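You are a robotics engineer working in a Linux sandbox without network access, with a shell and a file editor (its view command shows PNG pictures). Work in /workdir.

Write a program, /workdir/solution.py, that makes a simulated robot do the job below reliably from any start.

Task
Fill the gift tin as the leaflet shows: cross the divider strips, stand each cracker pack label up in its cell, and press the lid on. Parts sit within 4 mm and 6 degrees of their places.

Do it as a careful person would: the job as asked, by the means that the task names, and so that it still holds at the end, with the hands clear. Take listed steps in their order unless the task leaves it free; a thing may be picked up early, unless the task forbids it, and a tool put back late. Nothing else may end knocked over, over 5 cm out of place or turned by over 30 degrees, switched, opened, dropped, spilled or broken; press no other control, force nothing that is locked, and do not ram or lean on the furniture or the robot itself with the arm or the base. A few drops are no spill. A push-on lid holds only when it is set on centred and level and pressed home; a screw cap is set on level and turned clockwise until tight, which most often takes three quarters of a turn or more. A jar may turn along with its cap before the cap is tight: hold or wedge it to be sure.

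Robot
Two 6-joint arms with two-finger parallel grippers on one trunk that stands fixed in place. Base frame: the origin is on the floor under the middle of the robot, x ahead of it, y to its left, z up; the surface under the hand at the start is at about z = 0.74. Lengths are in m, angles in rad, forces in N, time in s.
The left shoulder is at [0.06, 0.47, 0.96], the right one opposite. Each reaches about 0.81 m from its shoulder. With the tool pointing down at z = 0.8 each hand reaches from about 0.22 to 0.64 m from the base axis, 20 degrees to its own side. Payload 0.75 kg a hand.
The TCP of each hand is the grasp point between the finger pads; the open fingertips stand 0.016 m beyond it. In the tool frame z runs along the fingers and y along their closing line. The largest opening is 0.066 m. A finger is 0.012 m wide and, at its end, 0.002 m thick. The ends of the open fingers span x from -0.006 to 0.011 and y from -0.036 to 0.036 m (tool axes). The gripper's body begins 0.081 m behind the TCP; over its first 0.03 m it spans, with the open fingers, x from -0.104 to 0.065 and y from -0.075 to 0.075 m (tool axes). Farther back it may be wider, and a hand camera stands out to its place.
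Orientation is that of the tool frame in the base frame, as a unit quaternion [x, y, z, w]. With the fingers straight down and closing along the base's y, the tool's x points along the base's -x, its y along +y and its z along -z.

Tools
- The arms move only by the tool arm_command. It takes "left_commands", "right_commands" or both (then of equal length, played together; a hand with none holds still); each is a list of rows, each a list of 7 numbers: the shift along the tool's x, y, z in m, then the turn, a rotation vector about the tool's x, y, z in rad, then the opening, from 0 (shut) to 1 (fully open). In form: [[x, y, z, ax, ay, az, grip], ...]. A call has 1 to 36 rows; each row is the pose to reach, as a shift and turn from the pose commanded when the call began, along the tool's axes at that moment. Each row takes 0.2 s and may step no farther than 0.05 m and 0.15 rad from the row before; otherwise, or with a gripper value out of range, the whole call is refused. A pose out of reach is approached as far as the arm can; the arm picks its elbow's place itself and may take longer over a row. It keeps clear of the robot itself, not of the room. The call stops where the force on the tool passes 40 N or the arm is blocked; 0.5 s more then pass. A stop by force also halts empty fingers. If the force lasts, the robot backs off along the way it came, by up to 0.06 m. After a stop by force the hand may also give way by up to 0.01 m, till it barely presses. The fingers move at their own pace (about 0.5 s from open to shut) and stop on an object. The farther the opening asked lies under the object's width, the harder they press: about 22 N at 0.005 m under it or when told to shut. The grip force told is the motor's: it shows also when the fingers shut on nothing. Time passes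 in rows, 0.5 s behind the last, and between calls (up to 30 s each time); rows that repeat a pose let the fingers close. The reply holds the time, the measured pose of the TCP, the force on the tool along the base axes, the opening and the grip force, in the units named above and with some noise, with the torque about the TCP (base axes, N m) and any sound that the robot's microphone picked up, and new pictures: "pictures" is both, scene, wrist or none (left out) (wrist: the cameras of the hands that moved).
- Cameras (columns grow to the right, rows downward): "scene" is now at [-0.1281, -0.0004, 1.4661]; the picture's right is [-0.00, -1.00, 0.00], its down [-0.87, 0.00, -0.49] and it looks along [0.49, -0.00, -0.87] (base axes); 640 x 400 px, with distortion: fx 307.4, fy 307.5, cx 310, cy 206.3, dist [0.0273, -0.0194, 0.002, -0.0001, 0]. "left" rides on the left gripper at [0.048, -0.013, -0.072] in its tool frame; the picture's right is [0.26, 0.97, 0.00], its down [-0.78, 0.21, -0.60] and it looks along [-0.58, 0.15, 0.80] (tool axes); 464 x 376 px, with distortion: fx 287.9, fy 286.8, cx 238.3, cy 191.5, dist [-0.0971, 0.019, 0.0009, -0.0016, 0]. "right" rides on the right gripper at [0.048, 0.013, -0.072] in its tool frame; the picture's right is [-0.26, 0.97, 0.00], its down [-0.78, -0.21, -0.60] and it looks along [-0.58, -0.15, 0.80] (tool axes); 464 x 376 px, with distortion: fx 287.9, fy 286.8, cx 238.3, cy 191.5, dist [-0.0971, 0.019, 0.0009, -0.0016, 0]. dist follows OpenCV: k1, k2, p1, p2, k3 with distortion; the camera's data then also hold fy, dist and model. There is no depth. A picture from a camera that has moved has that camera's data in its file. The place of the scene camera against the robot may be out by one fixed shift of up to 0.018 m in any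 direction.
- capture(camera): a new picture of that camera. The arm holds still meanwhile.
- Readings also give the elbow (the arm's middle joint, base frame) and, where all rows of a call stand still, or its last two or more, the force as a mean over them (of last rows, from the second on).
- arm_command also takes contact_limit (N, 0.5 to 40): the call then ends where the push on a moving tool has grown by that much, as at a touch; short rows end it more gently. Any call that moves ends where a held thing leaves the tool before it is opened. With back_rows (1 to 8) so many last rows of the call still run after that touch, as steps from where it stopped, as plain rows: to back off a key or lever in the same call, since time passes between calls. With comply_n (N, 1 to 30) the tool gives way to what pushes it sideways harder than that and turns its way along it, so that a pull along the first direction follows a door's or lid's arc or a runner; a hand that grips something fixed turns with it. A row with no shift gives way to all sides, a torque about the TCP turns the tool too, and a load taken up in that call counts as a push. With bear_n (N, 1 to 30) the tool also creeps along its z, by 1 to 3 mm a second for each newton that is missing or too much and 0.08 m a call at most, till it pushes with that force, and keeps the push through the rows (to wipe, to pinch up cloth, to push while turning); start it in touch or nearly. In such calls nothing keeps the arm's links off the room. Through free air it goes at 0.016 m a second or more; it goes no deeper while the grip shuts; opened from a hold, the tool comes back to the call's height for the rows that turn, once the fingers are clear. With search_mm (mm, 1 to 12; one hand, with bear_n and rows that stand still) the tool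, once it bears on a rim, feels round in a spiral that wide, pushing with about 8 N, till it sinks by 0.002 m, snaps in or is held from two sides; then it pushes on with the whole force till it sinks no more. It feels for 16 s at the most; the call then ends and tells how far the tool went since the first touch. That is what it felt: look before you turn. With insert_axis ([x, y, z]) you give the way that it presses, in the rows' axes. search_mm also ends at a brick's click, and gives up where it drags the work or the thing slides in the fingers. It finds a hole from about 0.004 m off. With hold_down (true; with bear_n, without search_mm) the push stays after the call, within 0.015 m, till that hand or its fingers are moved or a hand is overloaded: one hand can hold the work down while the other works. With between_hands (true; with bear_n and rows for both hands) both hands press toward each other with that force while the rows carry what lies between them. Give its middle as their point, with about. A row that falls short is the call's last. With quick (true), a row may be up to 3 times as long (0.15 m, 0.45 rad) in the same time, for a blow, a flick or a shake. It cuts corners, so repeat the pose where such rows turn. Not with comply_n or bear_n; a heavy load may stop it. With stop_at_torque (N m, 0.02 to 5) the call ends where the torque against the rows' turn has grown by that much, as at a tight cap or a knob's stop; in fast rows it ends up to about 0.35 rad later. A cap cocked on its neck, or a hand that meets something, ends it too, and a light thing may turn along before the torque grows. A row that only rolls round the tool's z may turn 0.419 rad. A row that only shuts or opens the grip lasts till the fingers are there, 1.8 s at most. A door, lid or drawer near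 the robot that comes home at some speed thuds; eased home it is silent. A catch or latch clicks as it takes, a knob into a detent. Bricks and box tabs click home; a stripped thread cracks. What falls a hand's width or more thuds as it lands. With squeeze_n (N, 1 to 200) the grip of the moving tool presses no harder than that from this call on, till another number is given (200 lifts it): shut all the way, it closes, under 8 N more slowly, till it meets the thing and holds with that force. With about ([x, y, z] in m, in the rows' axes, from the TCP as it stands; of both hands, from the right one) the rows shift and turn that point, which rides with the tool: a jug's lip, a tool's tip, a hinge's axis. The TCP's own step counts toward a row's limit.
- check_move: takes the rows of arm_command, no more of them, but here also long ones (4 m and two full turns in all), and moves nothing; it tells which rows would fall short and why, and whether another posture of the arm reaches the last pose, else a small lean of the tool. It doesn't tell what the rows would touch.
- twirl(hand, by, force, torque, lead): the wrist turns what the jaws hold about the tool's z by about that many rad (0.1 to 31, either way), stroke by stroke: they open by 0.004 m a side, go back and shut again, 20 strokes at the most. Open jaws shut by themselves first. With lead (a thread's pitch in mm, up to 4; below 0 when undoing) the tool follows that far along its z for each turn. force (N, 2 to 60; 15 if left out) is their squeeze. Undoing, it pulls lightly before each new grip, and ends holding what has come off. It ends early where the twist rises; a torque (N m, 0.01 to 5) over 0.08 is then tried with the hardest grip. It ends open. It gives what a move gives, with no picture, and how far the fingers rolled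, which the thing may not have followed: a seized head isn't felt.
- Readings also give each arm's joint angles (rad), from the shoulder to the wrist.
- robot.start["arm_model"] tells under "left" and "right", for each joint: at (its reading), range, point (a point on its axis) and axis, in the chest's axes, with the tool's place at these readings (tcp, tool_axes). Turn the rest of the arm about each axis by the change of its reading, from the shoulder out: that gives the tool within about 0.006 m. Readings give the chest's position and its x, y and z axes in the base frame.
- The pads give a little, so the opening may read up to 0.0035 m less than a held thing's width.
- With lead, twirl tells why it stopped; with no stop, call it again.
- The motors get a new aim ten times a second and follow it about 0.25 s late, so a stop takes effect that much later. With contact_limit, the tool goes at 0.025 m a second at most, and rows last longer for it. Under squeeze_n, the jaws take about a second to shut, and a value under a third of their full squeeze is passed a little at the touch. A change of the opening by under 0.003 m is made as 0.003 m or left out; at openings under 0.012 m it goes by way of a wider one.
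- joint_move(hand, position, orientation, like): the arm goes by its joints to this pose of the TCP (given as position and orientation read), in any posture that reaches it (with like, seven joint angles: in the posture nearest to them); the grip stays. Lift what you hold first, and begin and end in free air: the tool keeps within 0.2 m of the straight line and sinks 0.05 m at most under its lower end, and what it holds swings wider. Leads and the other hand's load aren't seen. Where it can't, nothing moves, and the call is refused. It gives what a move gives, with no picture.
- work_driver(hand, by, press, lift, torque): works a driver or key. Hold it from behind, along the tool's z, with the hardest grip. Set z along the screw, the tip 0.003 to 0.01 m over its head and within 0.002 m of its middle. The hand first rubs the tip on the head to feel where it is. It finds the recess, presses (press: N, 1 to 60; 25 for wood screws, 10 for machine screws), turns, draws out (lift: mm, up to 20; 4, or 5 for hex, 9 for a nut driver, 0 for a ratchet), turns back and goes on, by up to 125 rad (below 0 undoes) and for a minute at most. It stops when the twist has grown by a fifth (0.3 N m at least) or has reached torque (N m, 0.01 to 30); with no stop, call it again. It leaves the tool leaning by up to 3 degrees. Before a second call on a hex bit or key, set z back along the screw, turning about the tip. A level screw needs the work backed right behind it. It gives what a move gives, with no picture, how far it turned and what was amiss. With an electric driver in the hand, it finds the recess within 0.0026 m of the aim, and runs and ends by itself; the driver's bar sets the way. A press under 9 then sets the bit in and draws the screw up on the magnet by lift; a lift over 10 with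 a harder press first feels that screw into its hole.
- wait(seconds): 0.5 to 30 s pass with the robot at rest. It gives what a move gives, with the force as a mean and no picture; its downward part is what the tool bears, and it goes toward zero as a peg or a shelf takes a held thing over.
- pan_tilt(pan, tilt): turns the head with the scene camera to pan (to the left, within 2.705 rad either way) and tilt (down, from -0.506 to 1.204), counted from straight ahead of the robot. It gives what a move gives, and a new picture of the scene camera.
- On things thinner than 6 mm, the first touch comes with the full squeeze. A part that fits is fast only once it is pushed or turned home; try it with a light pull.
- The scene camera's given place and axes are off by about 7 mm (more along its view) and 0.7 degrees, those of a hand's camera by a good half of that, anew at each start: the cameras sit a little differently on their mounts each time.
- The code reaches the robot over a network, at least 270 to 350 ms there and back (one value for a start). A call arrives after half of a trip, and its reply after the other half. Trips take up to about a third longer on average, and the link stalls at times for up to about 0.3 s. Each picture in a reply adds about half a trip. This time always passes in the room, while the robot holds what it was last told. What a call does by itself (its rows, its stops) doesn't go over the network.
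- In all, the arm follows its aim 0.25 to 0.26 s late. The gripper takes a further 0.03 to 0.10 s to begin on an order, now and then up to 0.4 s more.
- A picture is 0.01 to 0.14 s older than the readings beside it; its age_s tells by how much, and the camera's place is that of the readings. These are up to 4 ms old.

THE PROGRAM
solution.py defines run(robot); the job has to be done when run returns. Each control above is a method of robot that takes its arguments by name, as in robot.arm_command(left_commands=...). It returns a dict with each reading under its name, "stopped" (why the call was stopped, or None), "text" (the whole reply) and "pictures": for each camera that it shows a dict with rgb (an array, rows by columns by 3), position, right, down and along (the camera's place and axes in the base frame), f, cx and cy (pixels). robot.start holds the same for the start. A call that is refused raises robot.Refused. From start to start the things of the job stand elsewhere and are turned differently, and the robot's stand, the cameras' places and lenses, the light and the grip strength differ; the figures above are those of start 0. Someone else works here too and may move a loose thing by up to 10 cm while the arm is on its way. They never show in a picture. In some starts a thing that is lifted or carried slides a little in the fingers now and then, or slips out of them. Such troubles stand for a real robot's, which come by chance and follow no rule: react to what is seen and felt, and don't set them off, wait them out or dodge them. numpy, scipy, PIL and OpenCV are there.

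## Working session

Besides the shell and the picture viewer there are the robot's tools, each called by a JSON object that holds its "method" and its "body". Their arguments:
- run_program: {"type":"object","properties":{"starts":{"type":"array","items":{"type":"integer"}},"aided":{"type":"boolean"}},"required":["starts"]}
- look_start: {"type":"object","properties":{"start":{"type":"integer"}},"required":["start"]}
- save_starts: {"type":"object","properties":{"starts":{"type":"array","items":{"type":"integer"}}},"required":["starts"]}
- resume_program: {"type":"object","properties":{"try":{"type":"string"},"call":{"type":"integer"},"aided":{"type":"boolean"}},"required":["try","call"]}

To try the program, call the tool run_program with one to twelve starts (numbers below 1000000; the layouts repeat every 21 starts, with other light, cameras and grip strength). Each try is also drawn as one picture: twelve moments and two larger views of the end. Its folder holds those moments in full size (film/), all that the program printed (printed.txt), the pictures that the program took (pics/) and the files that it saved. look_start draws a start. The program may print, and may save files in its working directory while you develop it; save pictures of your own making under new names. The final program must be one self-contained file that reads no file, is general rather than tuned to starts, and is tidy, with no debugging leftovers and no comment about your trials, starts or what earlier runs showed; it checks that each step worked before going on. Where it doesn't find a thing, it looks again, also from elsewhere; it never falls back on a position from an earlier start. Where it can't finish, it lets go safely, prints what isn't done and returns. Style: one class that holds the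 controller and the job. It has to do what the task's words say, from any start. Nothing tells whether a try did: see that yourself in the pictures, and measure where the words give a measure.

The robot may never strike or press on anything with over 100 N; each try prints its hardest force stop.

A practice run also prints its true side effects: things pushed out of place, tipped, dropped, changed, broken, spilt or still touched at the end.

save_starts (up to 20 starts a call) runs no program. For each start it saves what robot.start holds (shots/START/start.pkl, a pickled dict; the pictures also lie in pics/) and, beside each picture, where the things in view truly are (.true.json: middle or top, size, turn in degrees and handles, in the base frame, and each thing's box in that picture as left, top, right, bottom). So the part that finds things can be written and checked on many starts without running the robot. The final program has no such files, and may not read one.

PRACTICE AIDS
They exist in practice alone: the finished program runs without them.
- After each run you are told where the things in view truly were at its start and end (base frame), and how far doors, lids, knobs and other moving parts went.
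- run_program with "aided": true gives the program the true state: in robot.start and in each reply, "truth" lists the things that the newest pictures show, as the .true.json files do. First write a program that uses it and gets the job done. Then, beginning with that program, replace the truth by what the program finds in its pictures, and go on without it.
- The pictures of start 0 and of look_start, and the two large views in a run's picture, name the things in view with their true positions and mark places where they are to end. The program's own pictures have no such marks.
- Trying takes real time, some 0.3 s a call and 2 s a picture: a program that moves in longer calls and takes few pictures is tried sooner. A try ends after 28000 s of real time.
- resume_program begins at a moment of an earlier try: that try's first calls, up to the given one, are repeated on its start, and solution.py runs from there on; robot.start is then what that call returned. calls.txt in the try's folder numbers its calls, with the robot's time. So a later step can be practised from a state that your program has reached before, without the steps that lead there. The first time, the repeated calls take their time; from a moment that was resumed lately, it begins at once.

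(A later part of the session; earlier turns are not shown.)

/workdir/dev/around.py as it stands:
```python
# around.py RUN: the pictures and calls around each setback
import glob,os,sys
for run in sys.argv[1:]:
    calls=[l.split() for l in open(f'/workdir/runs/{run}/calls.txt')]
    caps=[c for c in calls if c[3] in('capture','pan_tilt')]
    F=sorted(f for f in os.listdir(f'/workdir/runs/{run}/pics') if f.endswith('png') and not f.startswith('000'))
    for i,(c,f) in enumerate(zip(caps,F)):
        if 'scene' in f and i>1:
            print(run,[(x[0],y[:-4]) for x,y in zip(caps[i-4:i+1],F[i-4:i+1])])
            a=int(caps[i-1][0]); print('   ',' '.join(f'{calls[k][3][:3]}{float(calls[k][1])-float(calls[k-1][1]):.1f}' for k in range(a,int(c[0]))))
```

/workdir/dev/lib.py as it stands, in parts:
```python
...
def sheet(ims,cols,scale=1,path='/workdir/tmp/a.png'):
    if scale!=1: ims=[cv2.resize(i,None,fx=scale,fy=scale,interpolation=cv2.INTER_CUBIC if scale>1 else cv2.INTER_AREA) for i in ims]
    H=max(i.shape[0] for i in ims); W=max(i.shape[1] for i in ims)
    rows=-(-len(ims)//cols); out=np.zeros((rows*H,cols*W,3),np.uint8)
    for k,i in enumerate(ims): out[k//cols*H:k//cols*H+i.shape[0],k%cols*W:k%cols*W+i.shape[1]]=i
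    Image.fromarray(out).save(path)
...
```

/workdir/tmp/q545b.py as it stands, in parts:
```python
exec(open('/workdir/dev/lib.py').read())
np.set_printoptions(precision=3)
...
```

{"method": "run_program", "body": {"starts": [609,612,615,617,621,623,624,626,627,650,671,640]}}

```text
start 609: the program ran to its end; ended at 1551 s after 510 calls; force stops 0; side effects: none; picture: runs/059_start609/film.png
truly, at the start (base frame, m): gift tin middle [0.523, 0.014, 0.772], turned -88.0 degrees; divider strip middle [0.521, -0.118, 0.765], turned -2.0 degrees; divider strip middle [0.52, -0.152, 0.765], turned -2.0 degrees; divider strip middle [0.519, -0.186, 0.765], turned -2.0 degrees; divider strip middle [0.518, -0.22, 0.765], turned -2.0 degrees; seaweed cracker pack middle [0.294, 0.079, 0.767], turned 13.0 degrees; soy cracker pack middle [0.354, 0.173, 0.767], turned 73.0 degrees; soy cracker pack middle [0.353, 0.442, 0.767], turned 82.0 degrees; soy cracker pack middle [0.378, 0.025, 0.767], turned -82.0 degrees; seaweed cracker pack middle [0.298, 0.286, 0.767], turned -118.0 degrees; shrimp cracker pack middle [0.72, 0.401, 0.767], turned 162.0 degrees; seaweed cracker pack middle [0.552, 0.174, 0.767], turned 128.0 degrees; seaweed cracker pack middle [0.678, 0.287, 0.767], turned 52.0 degrees; soy cracker pack middle [0.439, 0.199, 0.767], turned 114.0 degrees; tin lid middle [0.387, -0.365, 0.794], turned -115.0 degrees; scorched heating bar middle [0.53, 0.505, 0.758], turned 0.0 degrees
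truly, at the end (base frame, m): gift tin middle [0.295, 0.003, 0.772], turned -91.0 degrees; tin lid middle [0.295, 0.003, 0.8], turned -91.0 degrees; lid block middle [0.387, -0.365, 0.77], turned -115.0 degrees; thumb nut middle [0.48, 0.662, 0.817], turned -90.0 degrees; scorched heating bar middle [0.53, 0.505, 0.758], turned 0.0 degrees; bar rest middle [0.53, 0.505, 0.746], turned 0.0 degrees; new heating bar middle [0.48, 0.78, 0.801], turned -90.0 degrees
Setback: a soy pack isn't where it was.
The tin is filled and closed.

start 612: the program ran to its end; ended at 1483 s after 489 calls; force stops 0; side effects: none; picture: runs/059_start612/film.png
truly, at the start (base frame, m): gift tin middle [0.51, -0.07, 0.772], turned -90.0 degrees; divider strip middle [0.427, -0.237, 0.765], turned -1.0 degrees; divider strip middle [0.427, -0.271, 0.765], turned -1.0 degrees; divider strip middle [0.426, -0.305, 0.765], turned -1.0 degrees; divider strip middle [0.425, -0.339, 0.765], turned -1.0 degrees; seaweed cracker pack middle [0.478, 0.191, 0.767], turned -2.0 degrees; soy cracker pack middle [0.409, 0.274, 0.767], turned -112.0 degrees; soy cracker pack middle [0.335, -0.027, 0.767], turned 130.0 degrees; soy cracker pack middle [0.626, -0.221, 0.767], turned -98.0 degrees; seaweed cracker pack middle [0.378, 0.131, 0.767], turned 151.0 degrees; shrimp cracker pack middle [0.748, 0.263, 0.767], turned -170.0 degrees; seaweed cracker pack middle [0.625, 0.085, 0.767], turned -106.0 degrees; seaweed cracker pack middle [0.578, 0.208, 0.767], turned 135.0 degrees; soy cracker pack middle [0.672, 0.173, 0.767], turned 175.0 degrees; tin lid middle [0.426, -0.494, 0.794], turned -69.0 degrees; strip rack middle [0.426, -0.288, 0.749], turned -91.0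 degrees
truly, at the end (base frame, m): gift tin middle [0.289, 0.012, 0.772], turned -90.0 degrees; tin lid middle [0.289, 0.012, 0.799], turned 90.0 degrees; thumb nut middle [0.48, 0.562, 0.817], turned -90.0 degrees; lid block middle [0.426, -0.494, 0.77], turned -69.0 degrees; new heating bar middle [0.48, 0.68, 0.801], turned -90.0 degrees; strip rack middle [0.426, -0.287, 0.749], turned -91.0 degrees; scorched heating bar middle [0.53, 0.405, 0.758], turned 0.0 degrees; bar rest middle [0.53, 0.405, 0.746], turned 0.0 degrees; press bar middle [0.599, 0.68, 0.908], turned to 100.0 degrees (shut 0.0, open 100.0)
truly, parts that move: press bar turns from 0 (shut) to 100 (open) degrees: 100 at the start, 100 to 100 on the way, 100 at the end
Setback: a soy pack isn't where it was.
The tin is filled and closed.

start 615: the program ran to its end; ended at 1380 s after 447 calls; force stops 0; side effects: none; picture: runs/059_start615/film.png
truly, at the start (base frame, m): gift tin middle [0.509, 0.008, 0.772], turned -91.0 degrees; divider strip middle [0.406, -0.123, 0.765], turned 8.0 degrees; divider strip middle [0.411, -0.157, 0.765], turned 8.0 degrees; divider strip middle [0.415, -0.19, 0.765], turned 8.0 degrees; divider strip middle [0.42, -0.224, 0.765], turned 8.0 degrees; seaweed cracker pack middle [0.442, 0.276, 0.767], turned -76.0 degrees; soy cracker pack middle [0.681, 0.336, 0.767], turned 6.0 degrees; soy cracker pack middle [0.438, 0.197, 0.767], turned 74.0 degrees; soy cracker pack middle [0.534, 0.159, 0.767], turned 44.0 degrees; seaweed cracker pack middle [0.546, 0.389, 0.767], turned 71.0 degrees; shrimp cracker pack middle [0.46, 0.398, 0.767], turned -131.0 degrees; seaweed cracker pack middle [0.301, -0.016, 0.767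], turned 11.0 degrees; seaweed cracker pack middle [0.551, 0.299, 0.767], turned 176.0 degrees; soy cracker pack middle [0.231, 0.293, 0.767], turned -10.0 degrees; tin lid middle [0.437, -0.369, 0.794], turned -102.0 degrees; strip rack middle [0.413, -0.173, 0.749], turned -82.0 degrees
truly, at the end (base frame, m): gift tin middle [0.293, 0.005, 0.772], turned -89.0 degrees; tin lid middle [0.293, 0.004, 0.8], turned -89.0 degrees; lid block middle [0.437, -0.369, 0.77], turned -102.0 degrees; thumb nut middle [0.48, 0.662, 0.817], turned -90.0 degrees; scorched heating bar middle [0.53, 0.505, 0.758], turned 0.0 degrees; bar rest middle [0.53, 0.505, 0.746], turned 0.0 degrees; new heating bar middle [0.48, 0.78, 0.801], turned -90.0 degrees; strip rack middle [0.413, -0.173, 0.749], turned -82.0 degrees
The tin is filled and closed.

start 617: the program ran to its end; ended at 1681 s after 547 calls; force stops 0; side effects: none; picture: runs/059_start617/film.png
truly, at the start (base frame, m): gift tin middle [0.518, -0.082, 0.772], turned -85.0 degrees; divider strip middle [0.548, -0.207, 0.765], turned -2.0 degrees; divider strip middle [0.547, -0.241, 0.765], turned -2.0 degrees; divider strip middle [0.546, -0.275, 0.765], turned -2.0 degrees; divider strip middle [0.544, -0.309, 0.765], turned -2.0 degrees; seaweed cracker pack middle [0.458, 0.262, 0.767], turned 169.0 degrees; soy cracker pack middle [0.358, 0.161, 0.767], turned 128.0 degrees; soy cracker pack middle [0.292, 0.279, 0.767], turned 122.0 degrees; soy cracker pack middle [0.359, 0.03, 0.767], turned 116.0 degrees; seaweed cracker pack middle [0.473, 0.065, 0.767], turned 91.0 degrees; shrimp cracker pack middle [0.508, 0.159, 0.767], turned 144.0 degrees; seaweed cracker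 pack middle [0.589, 0.143, 0.767], turned -2.0 degrees; seaweed cracker pack middle [0.703, 0.25, 0.767], turned -22.0 degrees; soy cracker pack middle [0.613, 0.247, 0.767], turned -143.0 degrees; tin lid middle [0.403, -0.434, 0.794], turned -94.0 degrees; strip rack middle [0.546, -0.258, 0.749], turned -92.0 degrees
truly, at the end (base frame, m): gift tin middle [0.3, 0.009, 0.772], turned -91.0 degrees; tin lid middle [0.3, 0.009, 0.799], turned -91.0 degrees; lid block middle [0.403, -0.434, 0.77], turned -94.0 degrees; thumb nut middle [0.48, 0.562, 0.817], turned -90.0 degrees; new heating bar middle [0.48, 0.68, 0.801], turned -90.0 degrees; scorched heating bar middle [0.53, 0.405, 0.758], turned 0.0 degrees; bar rest middle [0.53, 0.405, 0.746], turned 0.0 degrees; press bar middle [0.599, 0.68, 0.908], turned to 100.0 degrees (shut 0.0, open 100.0); strip rack middle [0.546, -0.258, 0.749], turned -92.0 degrees
truly, parts that move: press bar turns from 0 (shut) to 100 (open) degrees: 100 at the start, 100 to 100 on the way, 100 at the end
Setback: the left arm was stopped.
Setback: the left arm was stopped.
Setback: the left arm was stopped.
The tin is filled and closed.

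start 621: the program ran to its end; ended at 1451 s after 485 calls; force stops 0; side effects: none; picture: runs/059_start621/film.png
truly, at the start (base frame, m): gift tin middle [0.534, 0.096, 0.772], turned -90.0 degrees; divider strip middle [0.478, -0.098, 0.765], turned -9.0 degrees; divider strip middle [0.472, -0.132, 0.765], turned -9.0 degrees; divider strip middle [0.467, -0.165, 0.765], turned -9.0 degrees; divider strip middle [0.461, -0.199, 0.765], turned -9.0 degrees; seaweed cracker pack middle [0.317, 0.356, 0.767], turned 4.0 degrees; soy cracker pack middle [0.556, 0.441, 0.767], turned -95.0 degrees; soy cracker pack middle [0.394, 0.38, 0.767], turned -8.0 degrees; soy cracker pack middle [0.576, 0.257, 0.767], turned -120.0 degrees; seaweed cracker pack middle [0.314, 0.027, 0.767], turned -131.0 degrees; shrimp cracker pack middle [0.301, 0.153, 0.767], turned 13.0 degrees; seaweed cracker pack middle [0.612, -0.115, 0.767], turned -8.0 degrees; seaweed cracker pack middle [0.295, 0.453, 0.767], turned 78.0 degrees; soy cracker pack middle [0.601, 0.341, 0.767], turned 11.0 degrees; tin lid middle [0.58, -0.34, 0.794], turned -93.0 degrees; strip rack middle [0.469, -0.148, 0.749], turned -99.0 degrees
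truly, at the end (base frame, m): gift tin middle [0.282, 0.011, 0.772], turned -90.0 degrees; tin lid middle [0.282, 0.01, 0.8], turned 0.0 degrees; thumb nut middle [0.48, 0.712, 0.817], turned -90.0 degrees; scorched heating bar middle [0.53, 0.555, 0.758], turned 0.0 degrees; bar rest middle [0.53, 0.555, 0.746], turned 0.0 degrees; lid block middle [0.579, -0.34, 0.77], turned -93.0 degrees
Setback: a seaweed pack isn't where it was.
The tin is filled and closed.

start 623: the program ran to its end; ended at 1448 s after 465 calls; force stops 0; side effects: none; picture: runs/059_start623/film.png
truly, at the start (base frame, m): gift tin middle [0.51, -0.081, 0.772], turned 81.0 degrees; divider strip middle [0.466, -0.23, 0.765], turned 9.0 degrees; divider strip middle [0.472, -0.264, 0.765], turned 9.0 degrees; divider strip middle [0.478, -0.298, 0.765], turned 9.0 degrees; divider strip middle [0.483, -0.331, 0.765], turned 9.0 degrees; seaweed cracker pack middle [0.572, 0.273, 0.767], turned 82.0 degrees; soy cracker pack middle [0.478, 0.154, 0.767], turned 87.0 degrees; soy cracker pack middle [0.708, 0.165, 0.767], turned -156.0 degrees; soy cracker pack middle [0.351, -0.134, 0.767], turned -24.0 degrees; seaweed cracker pack middle [0.381, 0.279, 0.767], turned -121.0 degrees; shrimp cracker pack middle [0.342, 0.15, 0.767], turned 108.0 degrees; seaweed cracker pack middle [0.56, 0.08, 0.767], turned 124.0 degrees; seaweed cracker pack middle [0.436, 0.07, 0.767], turned -100.0 degrees; soy cracker pack middle [0.612, 0.17, 0.767], turned -146.0 degrees; tin lid middle [0.513, -0.466, 0.794], turned -83.0 degrees; strip rack middle [0.475, -0.281, 0.749], turned -81.0 degrees
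truly, at the end (base frame, m): gift tin middle [0.296, 0.009, 0.772], turned 89.0 degrees; tin lid middle [0.296, 0.009, 0.799], turned -1.0 degrees; thumb nut middle [0.48, 0.562, 0.817], turned -90.0 degrees; lid block middle [0.513, -0.466, 0.77], turned -83.0 degrees; new heating bar middle [0.48, 0.68, 0.801], turned -90.0 degrees; scorched heating bar middle [0.53, 0.405, 0.758], turned 0.0 degrees; bar rest middle [0.53, 0.405, 0.746], turned 0.0 degrees; press bar middle [0.599, 0.68, 0.908], turned to 100.0 degrees (shut 0.0, open 100.0); strip rack middle [0.475, -0.281, 0.749], turned -81.0 degrees
truly, parts that move: press bar turns from 0 (shut) to 100 (open) degrees: 100 at the start, 100 to 100 on the way, 100 at the end
The tin is filled and closed.

start 624: the program ran to its end; ended at 1573 s after 518 calls; force stops 0; side effects: none; picture: runs/059_start624/film.png
truly, at the start (base frame, m): gift tin middle [0.602, -0.048, 0.772], turned 90.0 degrees; divider strip middle [0.56, -0.164, 0.765], turned 0.0 degrees; divider strip middle [0.56, -0.198, 0.765], turned 0.0 degrees; divider strip middle [0.56, -0.232, 0.765], turned 0.0 degrees; divider strip middle [0.56, -0.266, 0.765], turned 0.0 degrees; seaweed cracker pack middle [0.41, 0.018, 0.767], turned -81.0 degrees; soy cracker pack middle [0.371, 0.375, 0.767], turned 164.0 degrees; soy cracker pack middle [0.322, 0.105, 0.767], turned -102.0 degrees; soy cracker pack middle [0.431, 0.157, 0.767], turned 15.0 degrees; seaweed cracker pack middle [0.625, 0.133, 0.767], turned 160.0 degrees; shrimp cracker pack middle [0.57, 0.229, 0.767], turned 71.0 degrees; seaweed cracker pack middle [0.429, 0.274, 0.767], turned -53.0 degrees; seaweed cracker pack middle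 [0.599, 0.344, 0.767], turned 73.0 degrees; soy cracker pack middle [0.724, 0.176, 0.767], turned 0.0 degrees; tin lid middle [0.481, -0.396, 0.794], turned -100.0 degrees; scorched heating bar middle [0.58, 0.455, 0.758], turned 0.0 degrees
truly, at the end (base frame, m): gift tin middle [0.292, 0.013, 0.772], turned 90.0 degrees; tin lid middle [0.292, 0.013, 0.799], turned -90.0 degrees; lid block middle [0.481, -0.396, 0.77], turned -100.0 degrees; thumb nut middle [0.53, 0.612, 0.817], turned -90.0 degrees; scorched heating bar middle [0.58, 0.455, 0.758], turned 0.0 degrees; bar rest middle [0.58, 0.455, 0.746], turned 0.0 degrees; new heating bar middle [0.53, 0.73, 0.801], turned -90.0 degrees
The tin is filled and closed.

start 626: the program ran to its end; ended at 1855 s after 594 calls; force stops 0; side effects: none; picture: runs/059_start626/film.png
truly, at the start (base frame, m): gift tin middle [0.481, -0.042, 0.772], turned -89.0 degrees; divider strip middle [0.563, -0.185, 0.765], turned -19.0 degrees; divider strip middle [0.552, -0.218, 0.765], turned -19.0 degrees; divider strip middle [0.541, -0.25, 0.765], turned -19.0 degrees; divider strip middle [0.53, -0.282, 0.765], turned -19.0 degrees; seaweed cracker pack middle [0.482, 0.156, 0.767], turned 37.0 degrees; soy cracker pack middle [0.262, 0.138, 0.767], turned -76.0 degrees; soy cracker pack middle [0.706, 0.207, 0.767], turned -112.0 degrees; soy cracker pack middle [0.272, -0.053, 0.767], turned -55.0 degrees; seaweed cracker pack middle [0.4, 0.336, 0.767], turned -89.0 degrees; shrimp cracker pack middle [0.582, 0.215, 0.767], turned 19.0 degrees; seaweed cracker pack middle [0.653, -0.071, 0.767], turned -24.0 degrees; seaweed cracker pack middle [0.624, 0.111, 0.767],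 turned 117.0 degrees; soy cracker pack middle [0.552, 0.32, 0.767], turned 17.0 degrees; tin lid middle [0.453, -0.446, 0.794], turned -86.0 degrees; scorched heating bar middle [0.53, 0.405, 0.758], turned 0.0 degrees
truly, at the end (base frame, m): gift tin middle [0.291, 0.006, 0.772], turned -92.0 degrees; tin lid middle [0.291, 0.006, 0.799], turned -92.0 degrees; thumb nut middle [0.48, 0.562, 0.817], turned -90.0 degrees; lid block middle [0.453, -0.446, 0.77], turned -86.0 degrees; new heating bar middle [0.48, 0.68, 0.801], turned -90.0 degrees; scorched heating bar middle [0.53, 0.405, 0.758], turned 0.0 degrees; bar rest middle [0.53, 0.405, 0.746], turned 0.0 degrees; press bar middle [0.599, 0.68, 0.908], turned to 100.0 degrees (shut 0.0, open 100.0)
truly, parts that move: press bar turns from 0 (shut) to 100 (open) degrees: 100 at the start, 100 to 100 on the way, 100 at the end
Setback: the right arm was stopped.
Setback: the right arm was stopped.
The tin is filled and closed.

start 627: the program ran to its end; ended at 1408 s after 462 calls; force stops 0; side effects: none; picture: runs/059_start627/film.png
truly, at the start (base frame, m): gift tin middle [0.51, 0.03, 0.772], turned -90.0 degrees; divider strip middle [0.534, -0.098, 0.765], turned -6.0 degrees; divider strip middle [0.53, -0.131, 0.765], turned -6.0 degrees; divider strip middle [0.527, -0.165, 0.765], turned -6.0 degrees; divider strip middle [0.523, -0.199, 0.765], turned -6.0 degrees; seaweed cracker pack middle [0.302, 0.214, 0.767], turned 163.0 degrees; soy cracker pack middle [0.435, 0.186, 0.767], turned 94.0 degrees; soy cracker pack middle [0.64, 0.401, 0.767], turned 67.0 degrees; soy cracker pack middle [0.526, 0.27, 0.767], turned 141.0 degrees; seaweed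 cracker pack middle [0.352, 0.334, 0.767], turned 68.0 degrees; shrimp cracker pack middle [0.51, 0.391, 0.767], turned 123.0 degrees; seaweed cracker pack middle [0.616, 0.17, 0.767], turned 131.0 degrees; seaweed cracker pack middle [0.431, 0.331, 0.767], turned 82.0 degrees; soy cracker pack middle [0.675, 0.048, 0.767], turned -87.0 degrees; tin lid middle [0.569, -0.35, 0.794], turned -109.0 degrees; strip rack middle [0.529, -0.148, 0.749], turned -96.0 degrees
truly, at the end (base frame, m): gift tin middle [0.296, 0.01, 0.772], turned -91.0 degrees; tin lid middle [0.296, 0.01, 0.799], turned -91.0 degrees; thumb nut middle [0.48, 0.662, 0.817], turned -90.0 degrees; scorched heating bar middle [0.53, 0.505, 0.758], turned 0.0 degrees; bar rest middle [0.53, 0.505, 0.746], turned 0.0 degrees; lid block middle [0.569, -0.35, 0.77], turned -109.0 degrees; new heating bar middle [0.48, 0.78, 0.801], turned -90.0 degrees
Setback: a seaweed pack isn't where it was.
The tin is filled and closed.

start 650: the program ran to its end; ended at 1584 s after 532 calls; force stops 0; side effects: none; picture: runs/059_start650/film.png
truly, at the start (base frame, m): gift tin middle [0.496, -0.065, 0.772], turned 88.0 degrees; divider strip middle [0.48, -0.249, 0.765], turned -18.0 degrees; divider strip middle [0.469, -0.282, 0.765], turned -18.0 degrees; divider strip middle [0.459, -0.314, 0.765], turned -18.0 degrees; divider strip middle [0.449, -0.347, 0.765], turned -18.0 degrees; seaweed cracker pack middle [0.653, 0.014, 0.767], turned 80.0 degrees; soy cracker pack middle [0.339, -0.023, 0.767], turned -77.0 degrees; soy cracker pack middle [0.299, 0.106, 0.767], turned 37.0 degrees; soy cracker pack middle [0.333, -0.211, 0.767], turned 86.0 degrees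; seaweed cracker pack middle [0.47, 0.088, 0.767], turned 158.0 degrees; shrimp cracker pack middle [0.425, 0.194, 0.767], turned 175.0 degrees; seaweed cracker pack middle [0.736, 0.253, 0.767], turned 162.0 degrees; seaweed cracker pack middle [0.562, 0.085, 0.767], turned -136.0 degrees; soy cracker pack middle [0.475, 0.327, 0.767], turned 105.0 degrees; tin lid middle [0.569, -0.49, 0.794], turned -89.0 degrees; strip rack middle [0.464, -0.298, 0.749], turned -108.0 degrees
truly, at the end (base frame, m): gift tin middle [0.3, 0.005, 0.772], turned 88.0 degrees; tin lid middle [0.3, 0.005, 0.799], turned -2.0 degrees; thumb nut middle [0.48, 0.562, 0.817], turned -90.0 degrees; new heating bar middle [0.48, 0.68, 0.801], turned -90.0 degrees; scorched heating bar middle [0.53, 0.405, 0.758], turned 0.0 degrees; strip rack middle [0.464, -0.298, 0.749], turned -108.0 degrees; bar rest middle [0.53, 0.405, 0.746], turned 0.0 degrees; lid block middle [0.569, -0.49, 0.77], turned -89.0 degrees; press bar middle [0.599, 0.68, 0.908], turned to 100.0 degrees (shut 0.0, open 100.0)
truly, parts that move: press bar turns from 0 (shut) to 100 (open) degrees: 100 at the start, 100 to 100 on the way, 100 at the end
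The tin is filled and closed.

start 671: the program ran to its end; ended at 1649 s after 561 calls; force stops 0; side effects: none; picture: runs/059_start671/film.png
truly, at the start (base frame, m): gift tin middle [0.496, -0.064, 0.772], turned 88.0 degrees; divider strip middle [0.48, -0.249, 0.765], turned -18.0 degrees; divider strip middle [0.469, -0.282, 0.765], turned -18.0 degrees; divider strip middle [0.459, -0.314, 0.765], turned -18.0 degrees; divider strip middle [0.449, -0.346, 0.765], turned -18.0 degrees; seaweed cracker pack middle [0.653, 0.014, 0.767], turned 80.0 degrees; soy cracker pack middle [0.339, -0.023, 0.767], turned -77.0 degrees; soy cracker pack middle [0.299, 0.106, 0.767], turned 37.0 degrees; soy cracker pack middle [0.333, -0.211, 0.767], turned 86.0 degrees; seaweed cracker pack middle [0.47, 0.088, 0.767], turned 158.0 degrees; shrimp cracker pack middle [0.425, 0.194, 0.767], turned 175.0 degrees; seaweed cracker pack middle [0.736, 0.254, 0.767], turned 162.0 degrees; seaweed cracker pack middle [0.562, 0.085, 0.767], turned -136.0 degrees; soy cracker pack middle [0.475, 0.328, 0.767], turned 105.0 degrees; tin lid middle [0.569, -0.489, 0.794], turned -89.0 degrees; strip rack middle [0.464, -0.298, 0.749], turned -108.0 degrees
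truly, at the end (base frame, m): gift tin middle [0.301, 0.003, 0.772], turned 89.0 degrees; tin lid middle [0.301, 0.003, 0.799], turned -1.0 degrees; thumb nut middle [0.48, 0.562, 0.817], turned -90.0 degrees; new heating bar middle [0.48, 0.68, 0.801], turned -90.0 degrees; scorched heating bar middle [0.53, 0.405, 0.758], turned 0.0 degrees; strip rack middle [0.464, -0.298, 0.749], turned -108.0 degrees; bar rest middle [0.53, 0.405, 0.746], turned 0.0 degrees; lid block middle [0.569, -0.489, 0.77], turned -89.0 degrees; press bar middle [0.599, 0.68, 0.908], turned to 100.0 degrees (shut 0.0, open 100.0)
truly, parts that move: press bar turns from 0 (shut) to 100 (open) degrees: 100 at the start, 100 to 100 on the way, 100 at the end
Setback: a soy pack isn't where it was.
Setback: the left arm was stopped.
The tin is filled and closed.

start 640: the program ran to its end; ended at 1483 s after 489 calls; force stops 0; side effects: none; picture: runs/059_start640/film.png
truly, at the start (base frame, m): gift tin middle [0.497, -0.066, 0.772], turned -87.0 degrees; divider strip middle [0.395, -0.199, 0.765], turned 8.0 degrees; divider strip middle [0.4, -0.233, 0.765], turned 8.0 degrees; divider strip middle [0.405, -0.266, 0.765], turned 8.0 degrees; divider strip middle [0.41, -0.3, 0.765], turned 8.0 degrees; seaweed cracker pack middle [0.336, -0.018, 0.767], turned -15.0 degrees; soy cracker pack middle [0.357, 0.07, 0.767], turned -106.0 degrees; soy cracker pack middle [0.606, 0.299, 0.767], turned 42.0 degrees; soy cracker pack middle [0.395, 0.164, 0.767], turned 10.0 degrees; seaweed cracker pack middle [0.542, 0.094, 0.767], turned -104.0 degrees; shrimp cracker pack middle [0.308, 0.185, 0.767], turned 3.0 degrees; seaweed cracker pack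 middle [0.411, 0.286, 0.767], turned 71.0 degrees; seaweed cracker pack middle [0.495, 0.282, 0.767], turned -128.0 degrees; soy cracker pack middle [0.652, 0.01, 0.767], turned -167.0 degrees; tin lid middle [0.461, -0.465, 0.794], turned -82.0 degrees; scorched heating bar middle [0.53, 0.405, 0.758], turned 0.0 degrees
truly, at the end (base frame, m): gift tin middle [0.291, 0.001, 0.772], turned -91.0 degrees; tin lid middle [0.291, 0.001, 0.799], turned -91.0 degrees; thumb nut middle [0.48, 0.562, 0.817], turned -90.0 degrees; lid block middle [0.461, -0.465, 0.77], turned -82.0 degrees; new heating bar middle [0.48, 0.68, 0.801], turned -90.0 degrees; scorched heating bar middle [0.53, 0.405, 0.758], turned 0.0 degrees; strip rack middle [0.403, -0.25, 0.749], turned -81.0 degrees; bar rest middle [0.53, 0.405, 0.746], turned 0.0 degrees; press bar middle [0.599, 0.68, 0.908], turned to 100.0 degrees (shut 0.0, open 100.0)
truly, parts that move: press bar turns from 0 (shut) to 100 (open) degrees: 100 at the start, 100 to 100 on the way, 100 at the end
The tin is filled and closed.
```

```bash
cd /workdir; python3 dev/verify.py '059_*' 2>&1 | tail -14; cp tmp/a.png tmp/v059.png; python3 dev/around.py 059_start617 059_start626 059_start671
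```

```text
start609 509_left.png tin fit 0.98 pack offsets mm [1.4 0.5 0.4 0.7 0.8 0.8 0.6 1.1 1.1]
start612 498_left.png tin fit 0.91 pack offsets mm [1.1 0.8 0.9 1.5 0.8 0.7 0.9 1.4 0.9]
start615 444_left.png tin fit 0.85 pack offsets mm [0.5 0.5 1.8 1.4 1.7 1.9 1.4 0.7 0.8]
start617 551_left.png tin fit 0.89 pack offsets mm [1.  1.3 0.6 1.9 1.8 2.2 0.4 0.9 1.8]
start621 489_left.png tin fit 0.89 pack offsets mm [0.2 0.7 1.2 0.5 1.5 1.2 0.7 0.8 0.3]
start623 467_left.png tin fit 0.85 pack offsets mm [0.8 0.7 0.8 0.6 1.6 0.6 0.6 1.2 1.3]
start624 522_left.png tin fit 0.85 pack offsets mm [0.5 1.3 2.2 1.  1.1 0.5 2.2 0.9 0.2]
start626 597_left.png tin fit 0.96 pack offsets mm [1.4 0.7 1.1 0.3 0.5 0.9 0.3 1.1 0.6]
start627 469_left.png tin fit 0.95 pack offsets mm [0.9 0.1 1.1 1.  0.4 0.9 1.8 0.3 0.6]
start640 490_left.png tin fit 1.00 pack offsets mm [2.1 1.  0.9 0.8 1.2 0.1 0.9 0.7 0.8]
start650 538_left.png tin fit 0.94 pack offsets mm [1.1 0.1 0.9 1.  0.6 1.1 1.7 0.3 0.7]
start671 569_left.png tin fit 0.92 pack offsets mm [0.1 0.3 0.9 0.6 0.8 0.6 0.8 0.3 0.5]
059_start617 [('253', '301_left'), ('262', '310_left'), ('264', '312_left'), ('266', '314_left'), ('274', '323_scene')]
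    arm3.4 arm3.5 arm3.4 arm2.3 arm2.0 arm6.7 joi1.1 cap0.3
059_start617 [('282', '331_right'), ('285', '334_right'), ('288', '338_left'), ('290', '340_left'), ('300', '350_scene')]
    arm3.4 arm2.5 arm3.4 arm3.8 arm3.5 arm2.3 arm1.7 arm6.3 joi1.0 cap0.4
059_start617 [('323', '374_left'), ('338', '390_left'), ('341', '393_left'), ('343', '395_left'), ('351', '403_scene')]
    arm3.3 arm3.7 arm3.0 arm2.3 arm1.8 arm5.1 joi1.1 cap0.3
059_start626 [('400', '455_right'), ('408', '463_right'), ('411', '466_right'), ('413', '468_right'), ('421', '477_scene')]
    arm3.2 arm3.0 arm3.7 arm2.2 arm1.4 arm5.4 joi1.1 cap0.3
059_start626 [('429', '485_right'), ('432', '488_right'), ('435', '491_right'), ('437', '493_right'), ('446', '503_scene')]
    arm3.3 arm3.0 arm3.6 arm4.5 arm2.2 arm2.0 arm5.5 joi1.0 cap0.3
059_start671 [('13', '018_right'), ('16', '023_right'), ('19', '028_left'), ('21', '030_left'), ('24', '035_scene')]
    arm3.4 arm5.6 cap0.3
059_start671 [('419', '474_left'), ('433', '489_left'), ('436', '492_left'), ('439', '495_left'), ('447', '503_scene')]
    arm3.2 arm3.4 arm3.4 arm2.2 arm1.6 arm5.0 joi1.0 cap0.3
```

View /workdir/tmp/v059.png

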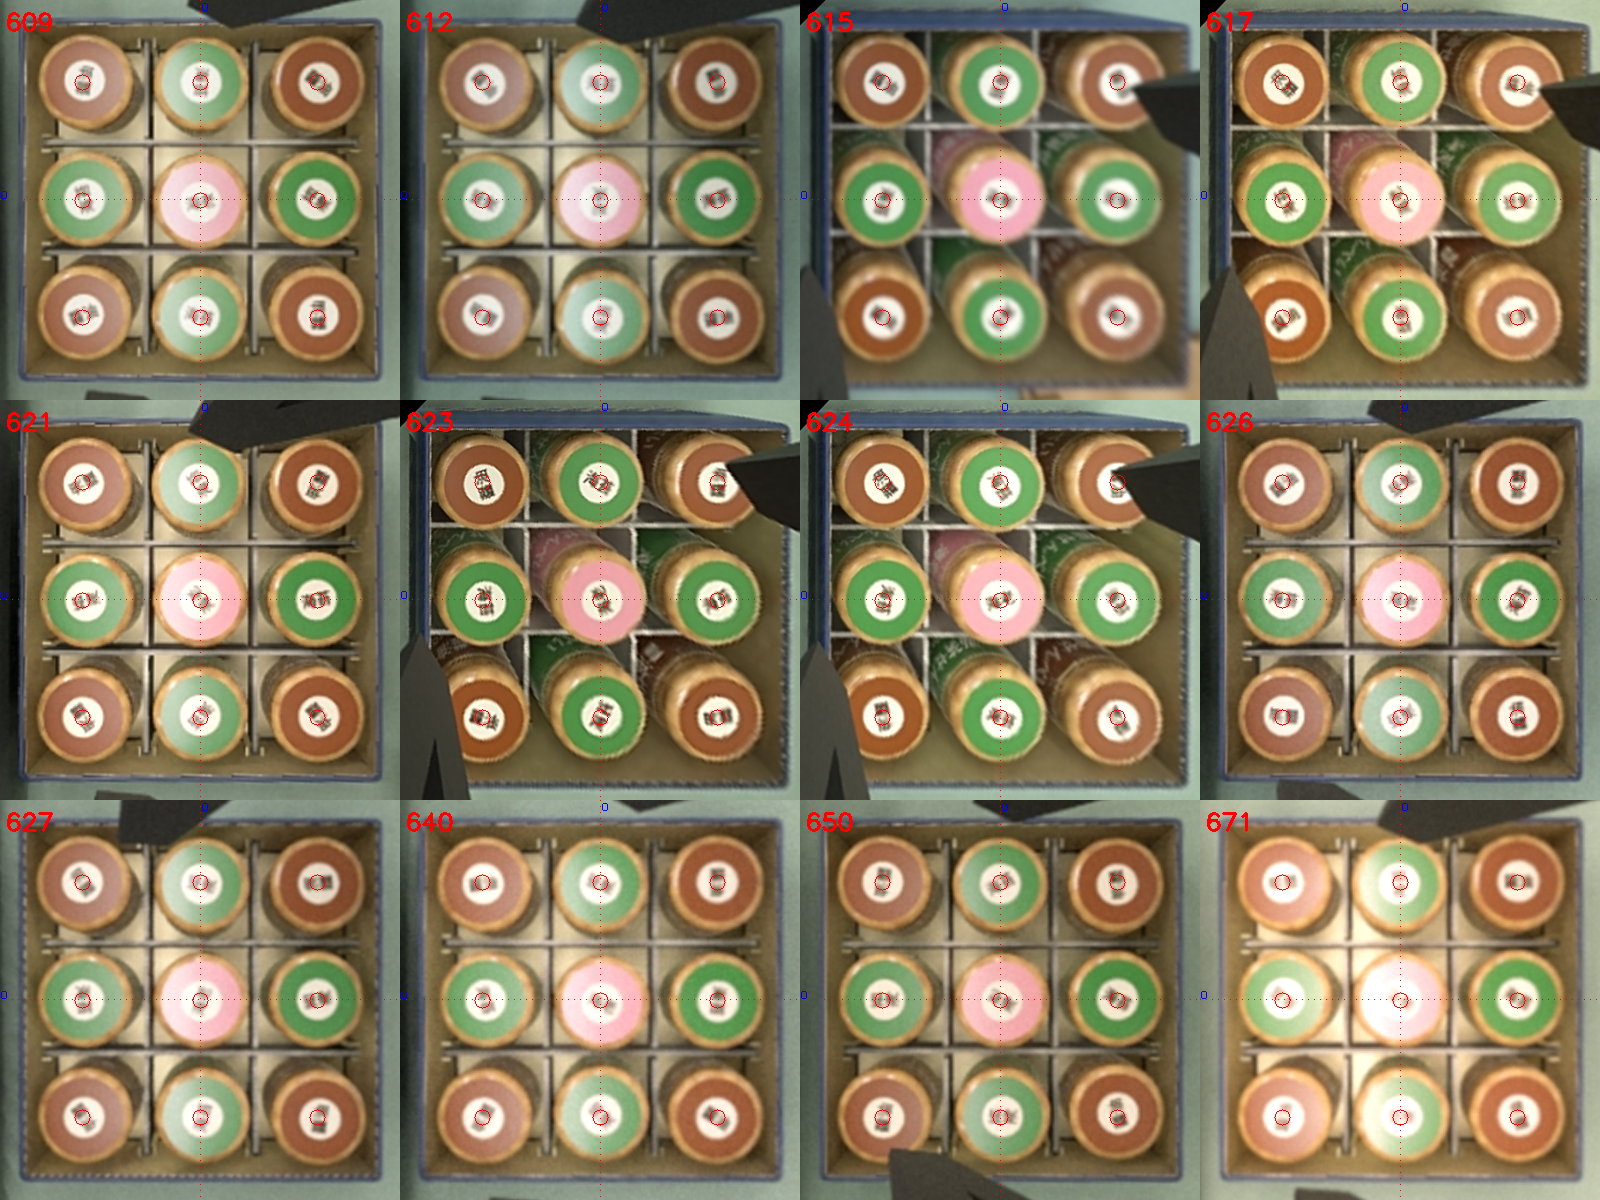

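```bash
cd /workdir; cat > tmp/slips.py <<'EOF'
exec(open('/workdir/dev/lib.py').read())
ims=[]
for run,a,b in (('058_start618','060','074'),('059_start617','314','323'),('059_start617','340','350'),('059_start617','395','403'),('059_start626','468','477'),('059_start626','493','503'),('059_start671','495','503')):
    for n in (a,b):
        f=glob.glob(f'/workdir/runs/{run}/pics/{n}_*.png')[0]; im=np.array(Image.open(f).convert('RGB'))
        if im.shape[1]>464: im=cv2.resize(im[40:290,130:490],None,fx=1.29,fy=1.29,interpolation=cv2.INTER_CUBIC)[:376,:464].copy()
        cv2.putText(im,run[-3:]+' '+f.split('/')[-1][:-4],(4,16),0,.55,(255,0,0),2); ims.append(im)
sheet(ims,4)
EOF
python3 tmp/slips.py
```

```text
(no output)
```

View /workdir/tmp/a.png

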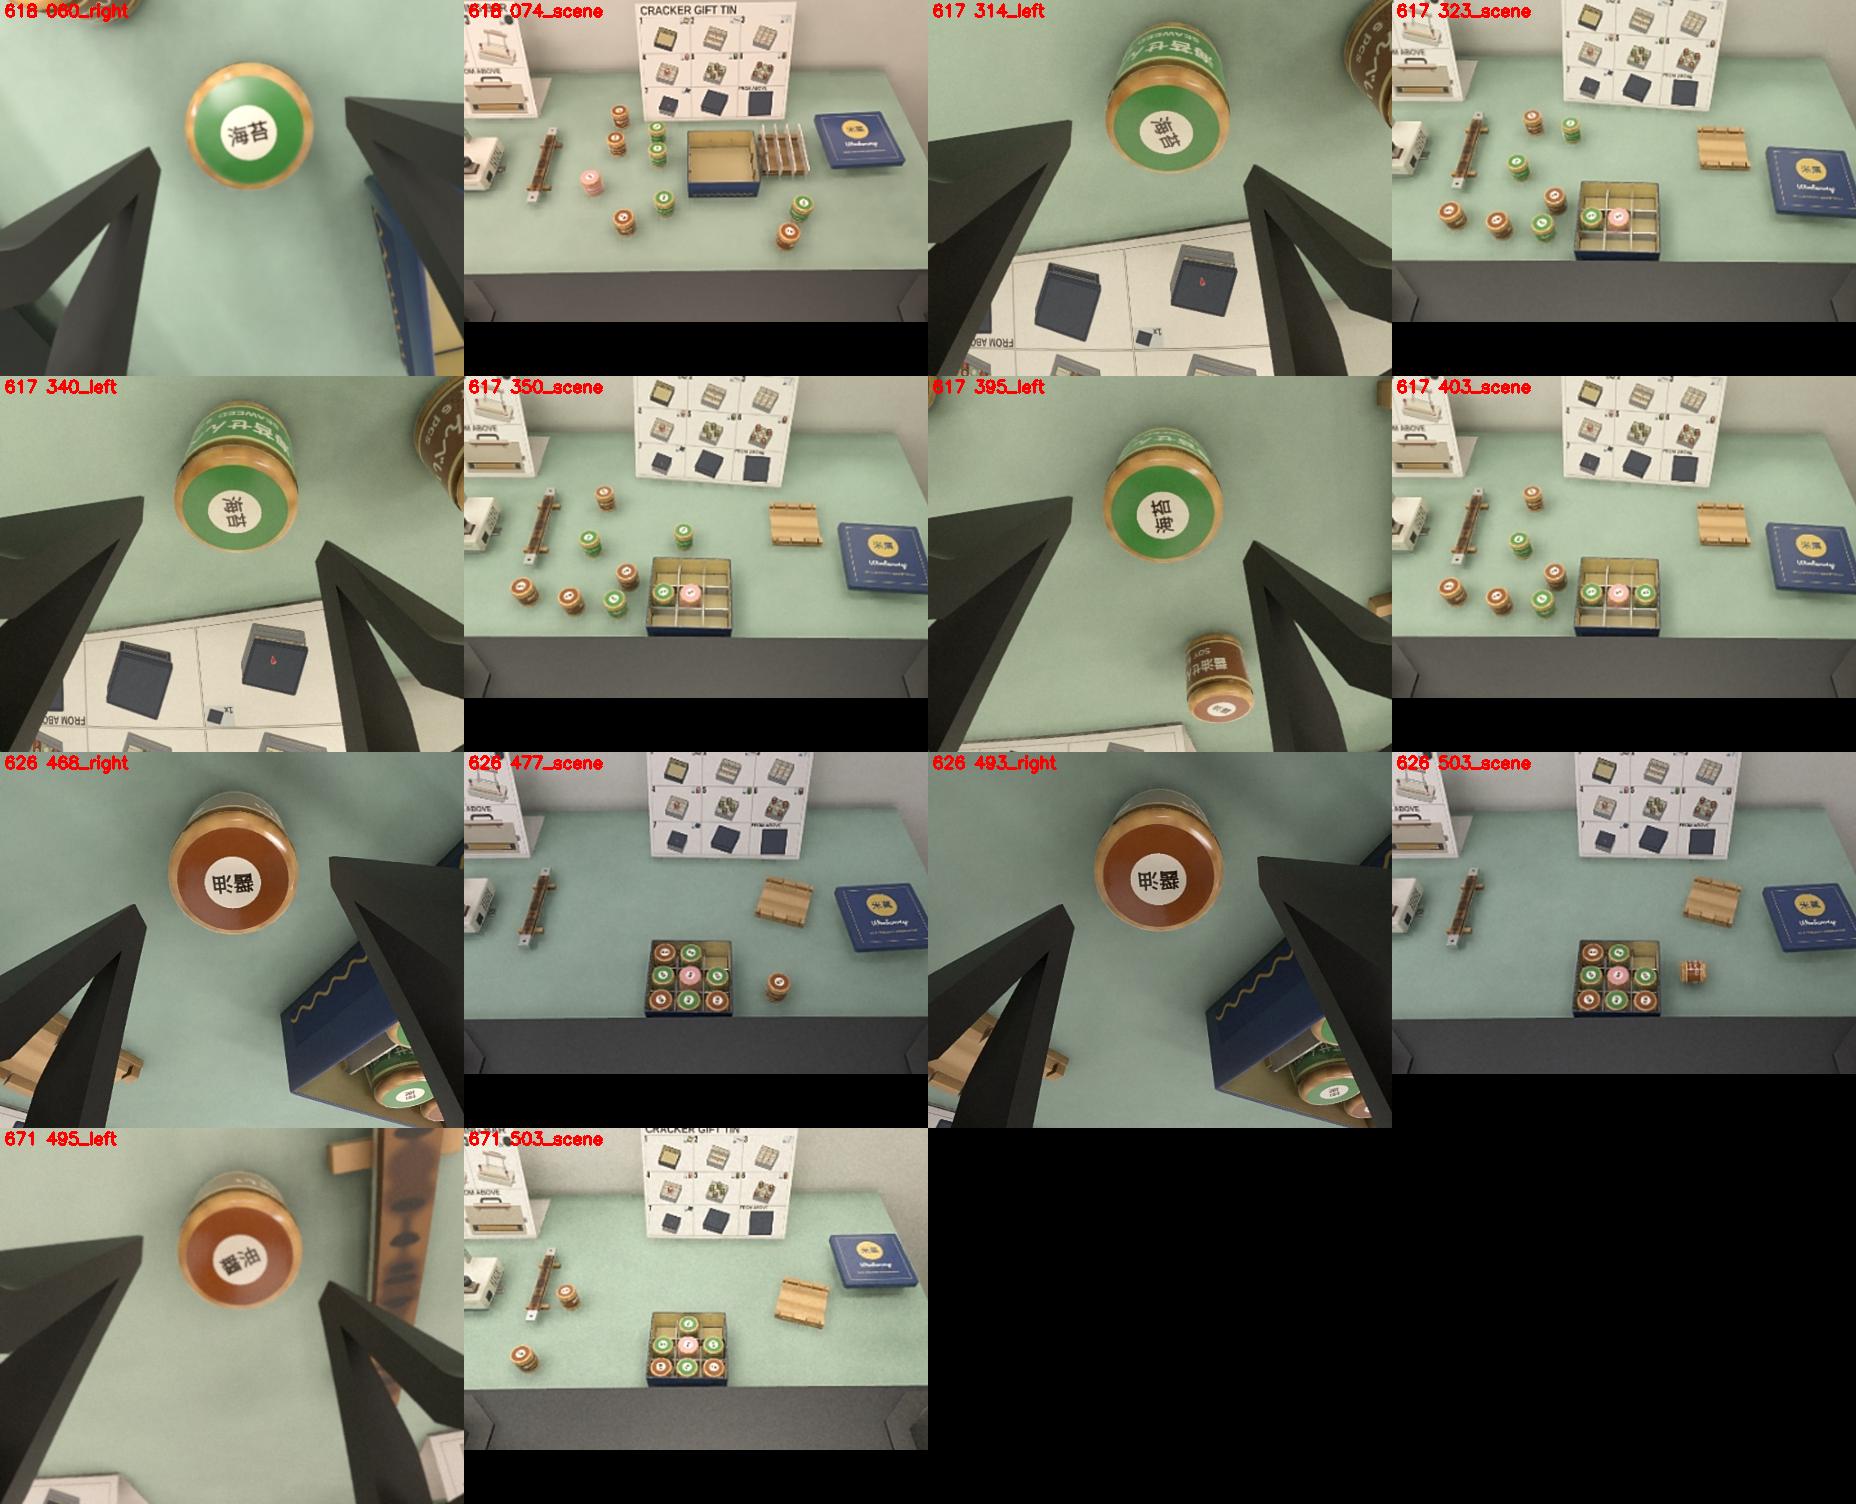

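```bash
cd /workdir; cmp solution.py runs/059_start640/solution.py && cmp solution.py runs/058_start629/solution.py && echo "identical to the tested file"; grep -nE "open\(|pickle|truth|np\.load|imread|imwrite|sleep" solution.py; grep -n "print(" solution.py; grep -c "^class " solution.py; cat runs/05[89]_*/printed.txt | sort | uniq -c
```

```text
identical to the tested file
2229:            print(f"Setback: {setback}.")
2245:        print("The tin is filled and closed." if self.closed else f"Not done: {', '.join(self.undone())}.")
1
      3 Setback: a seaweed pack isn't where it was.
      5 Setback: a soy pack isn't where it was.
      4 Setback: the left arm was stopped.
      3 Setback: the right arm was stopped.
      1 Setback: the tin isn't where it was.
     24 The tin is filled and closed.
```

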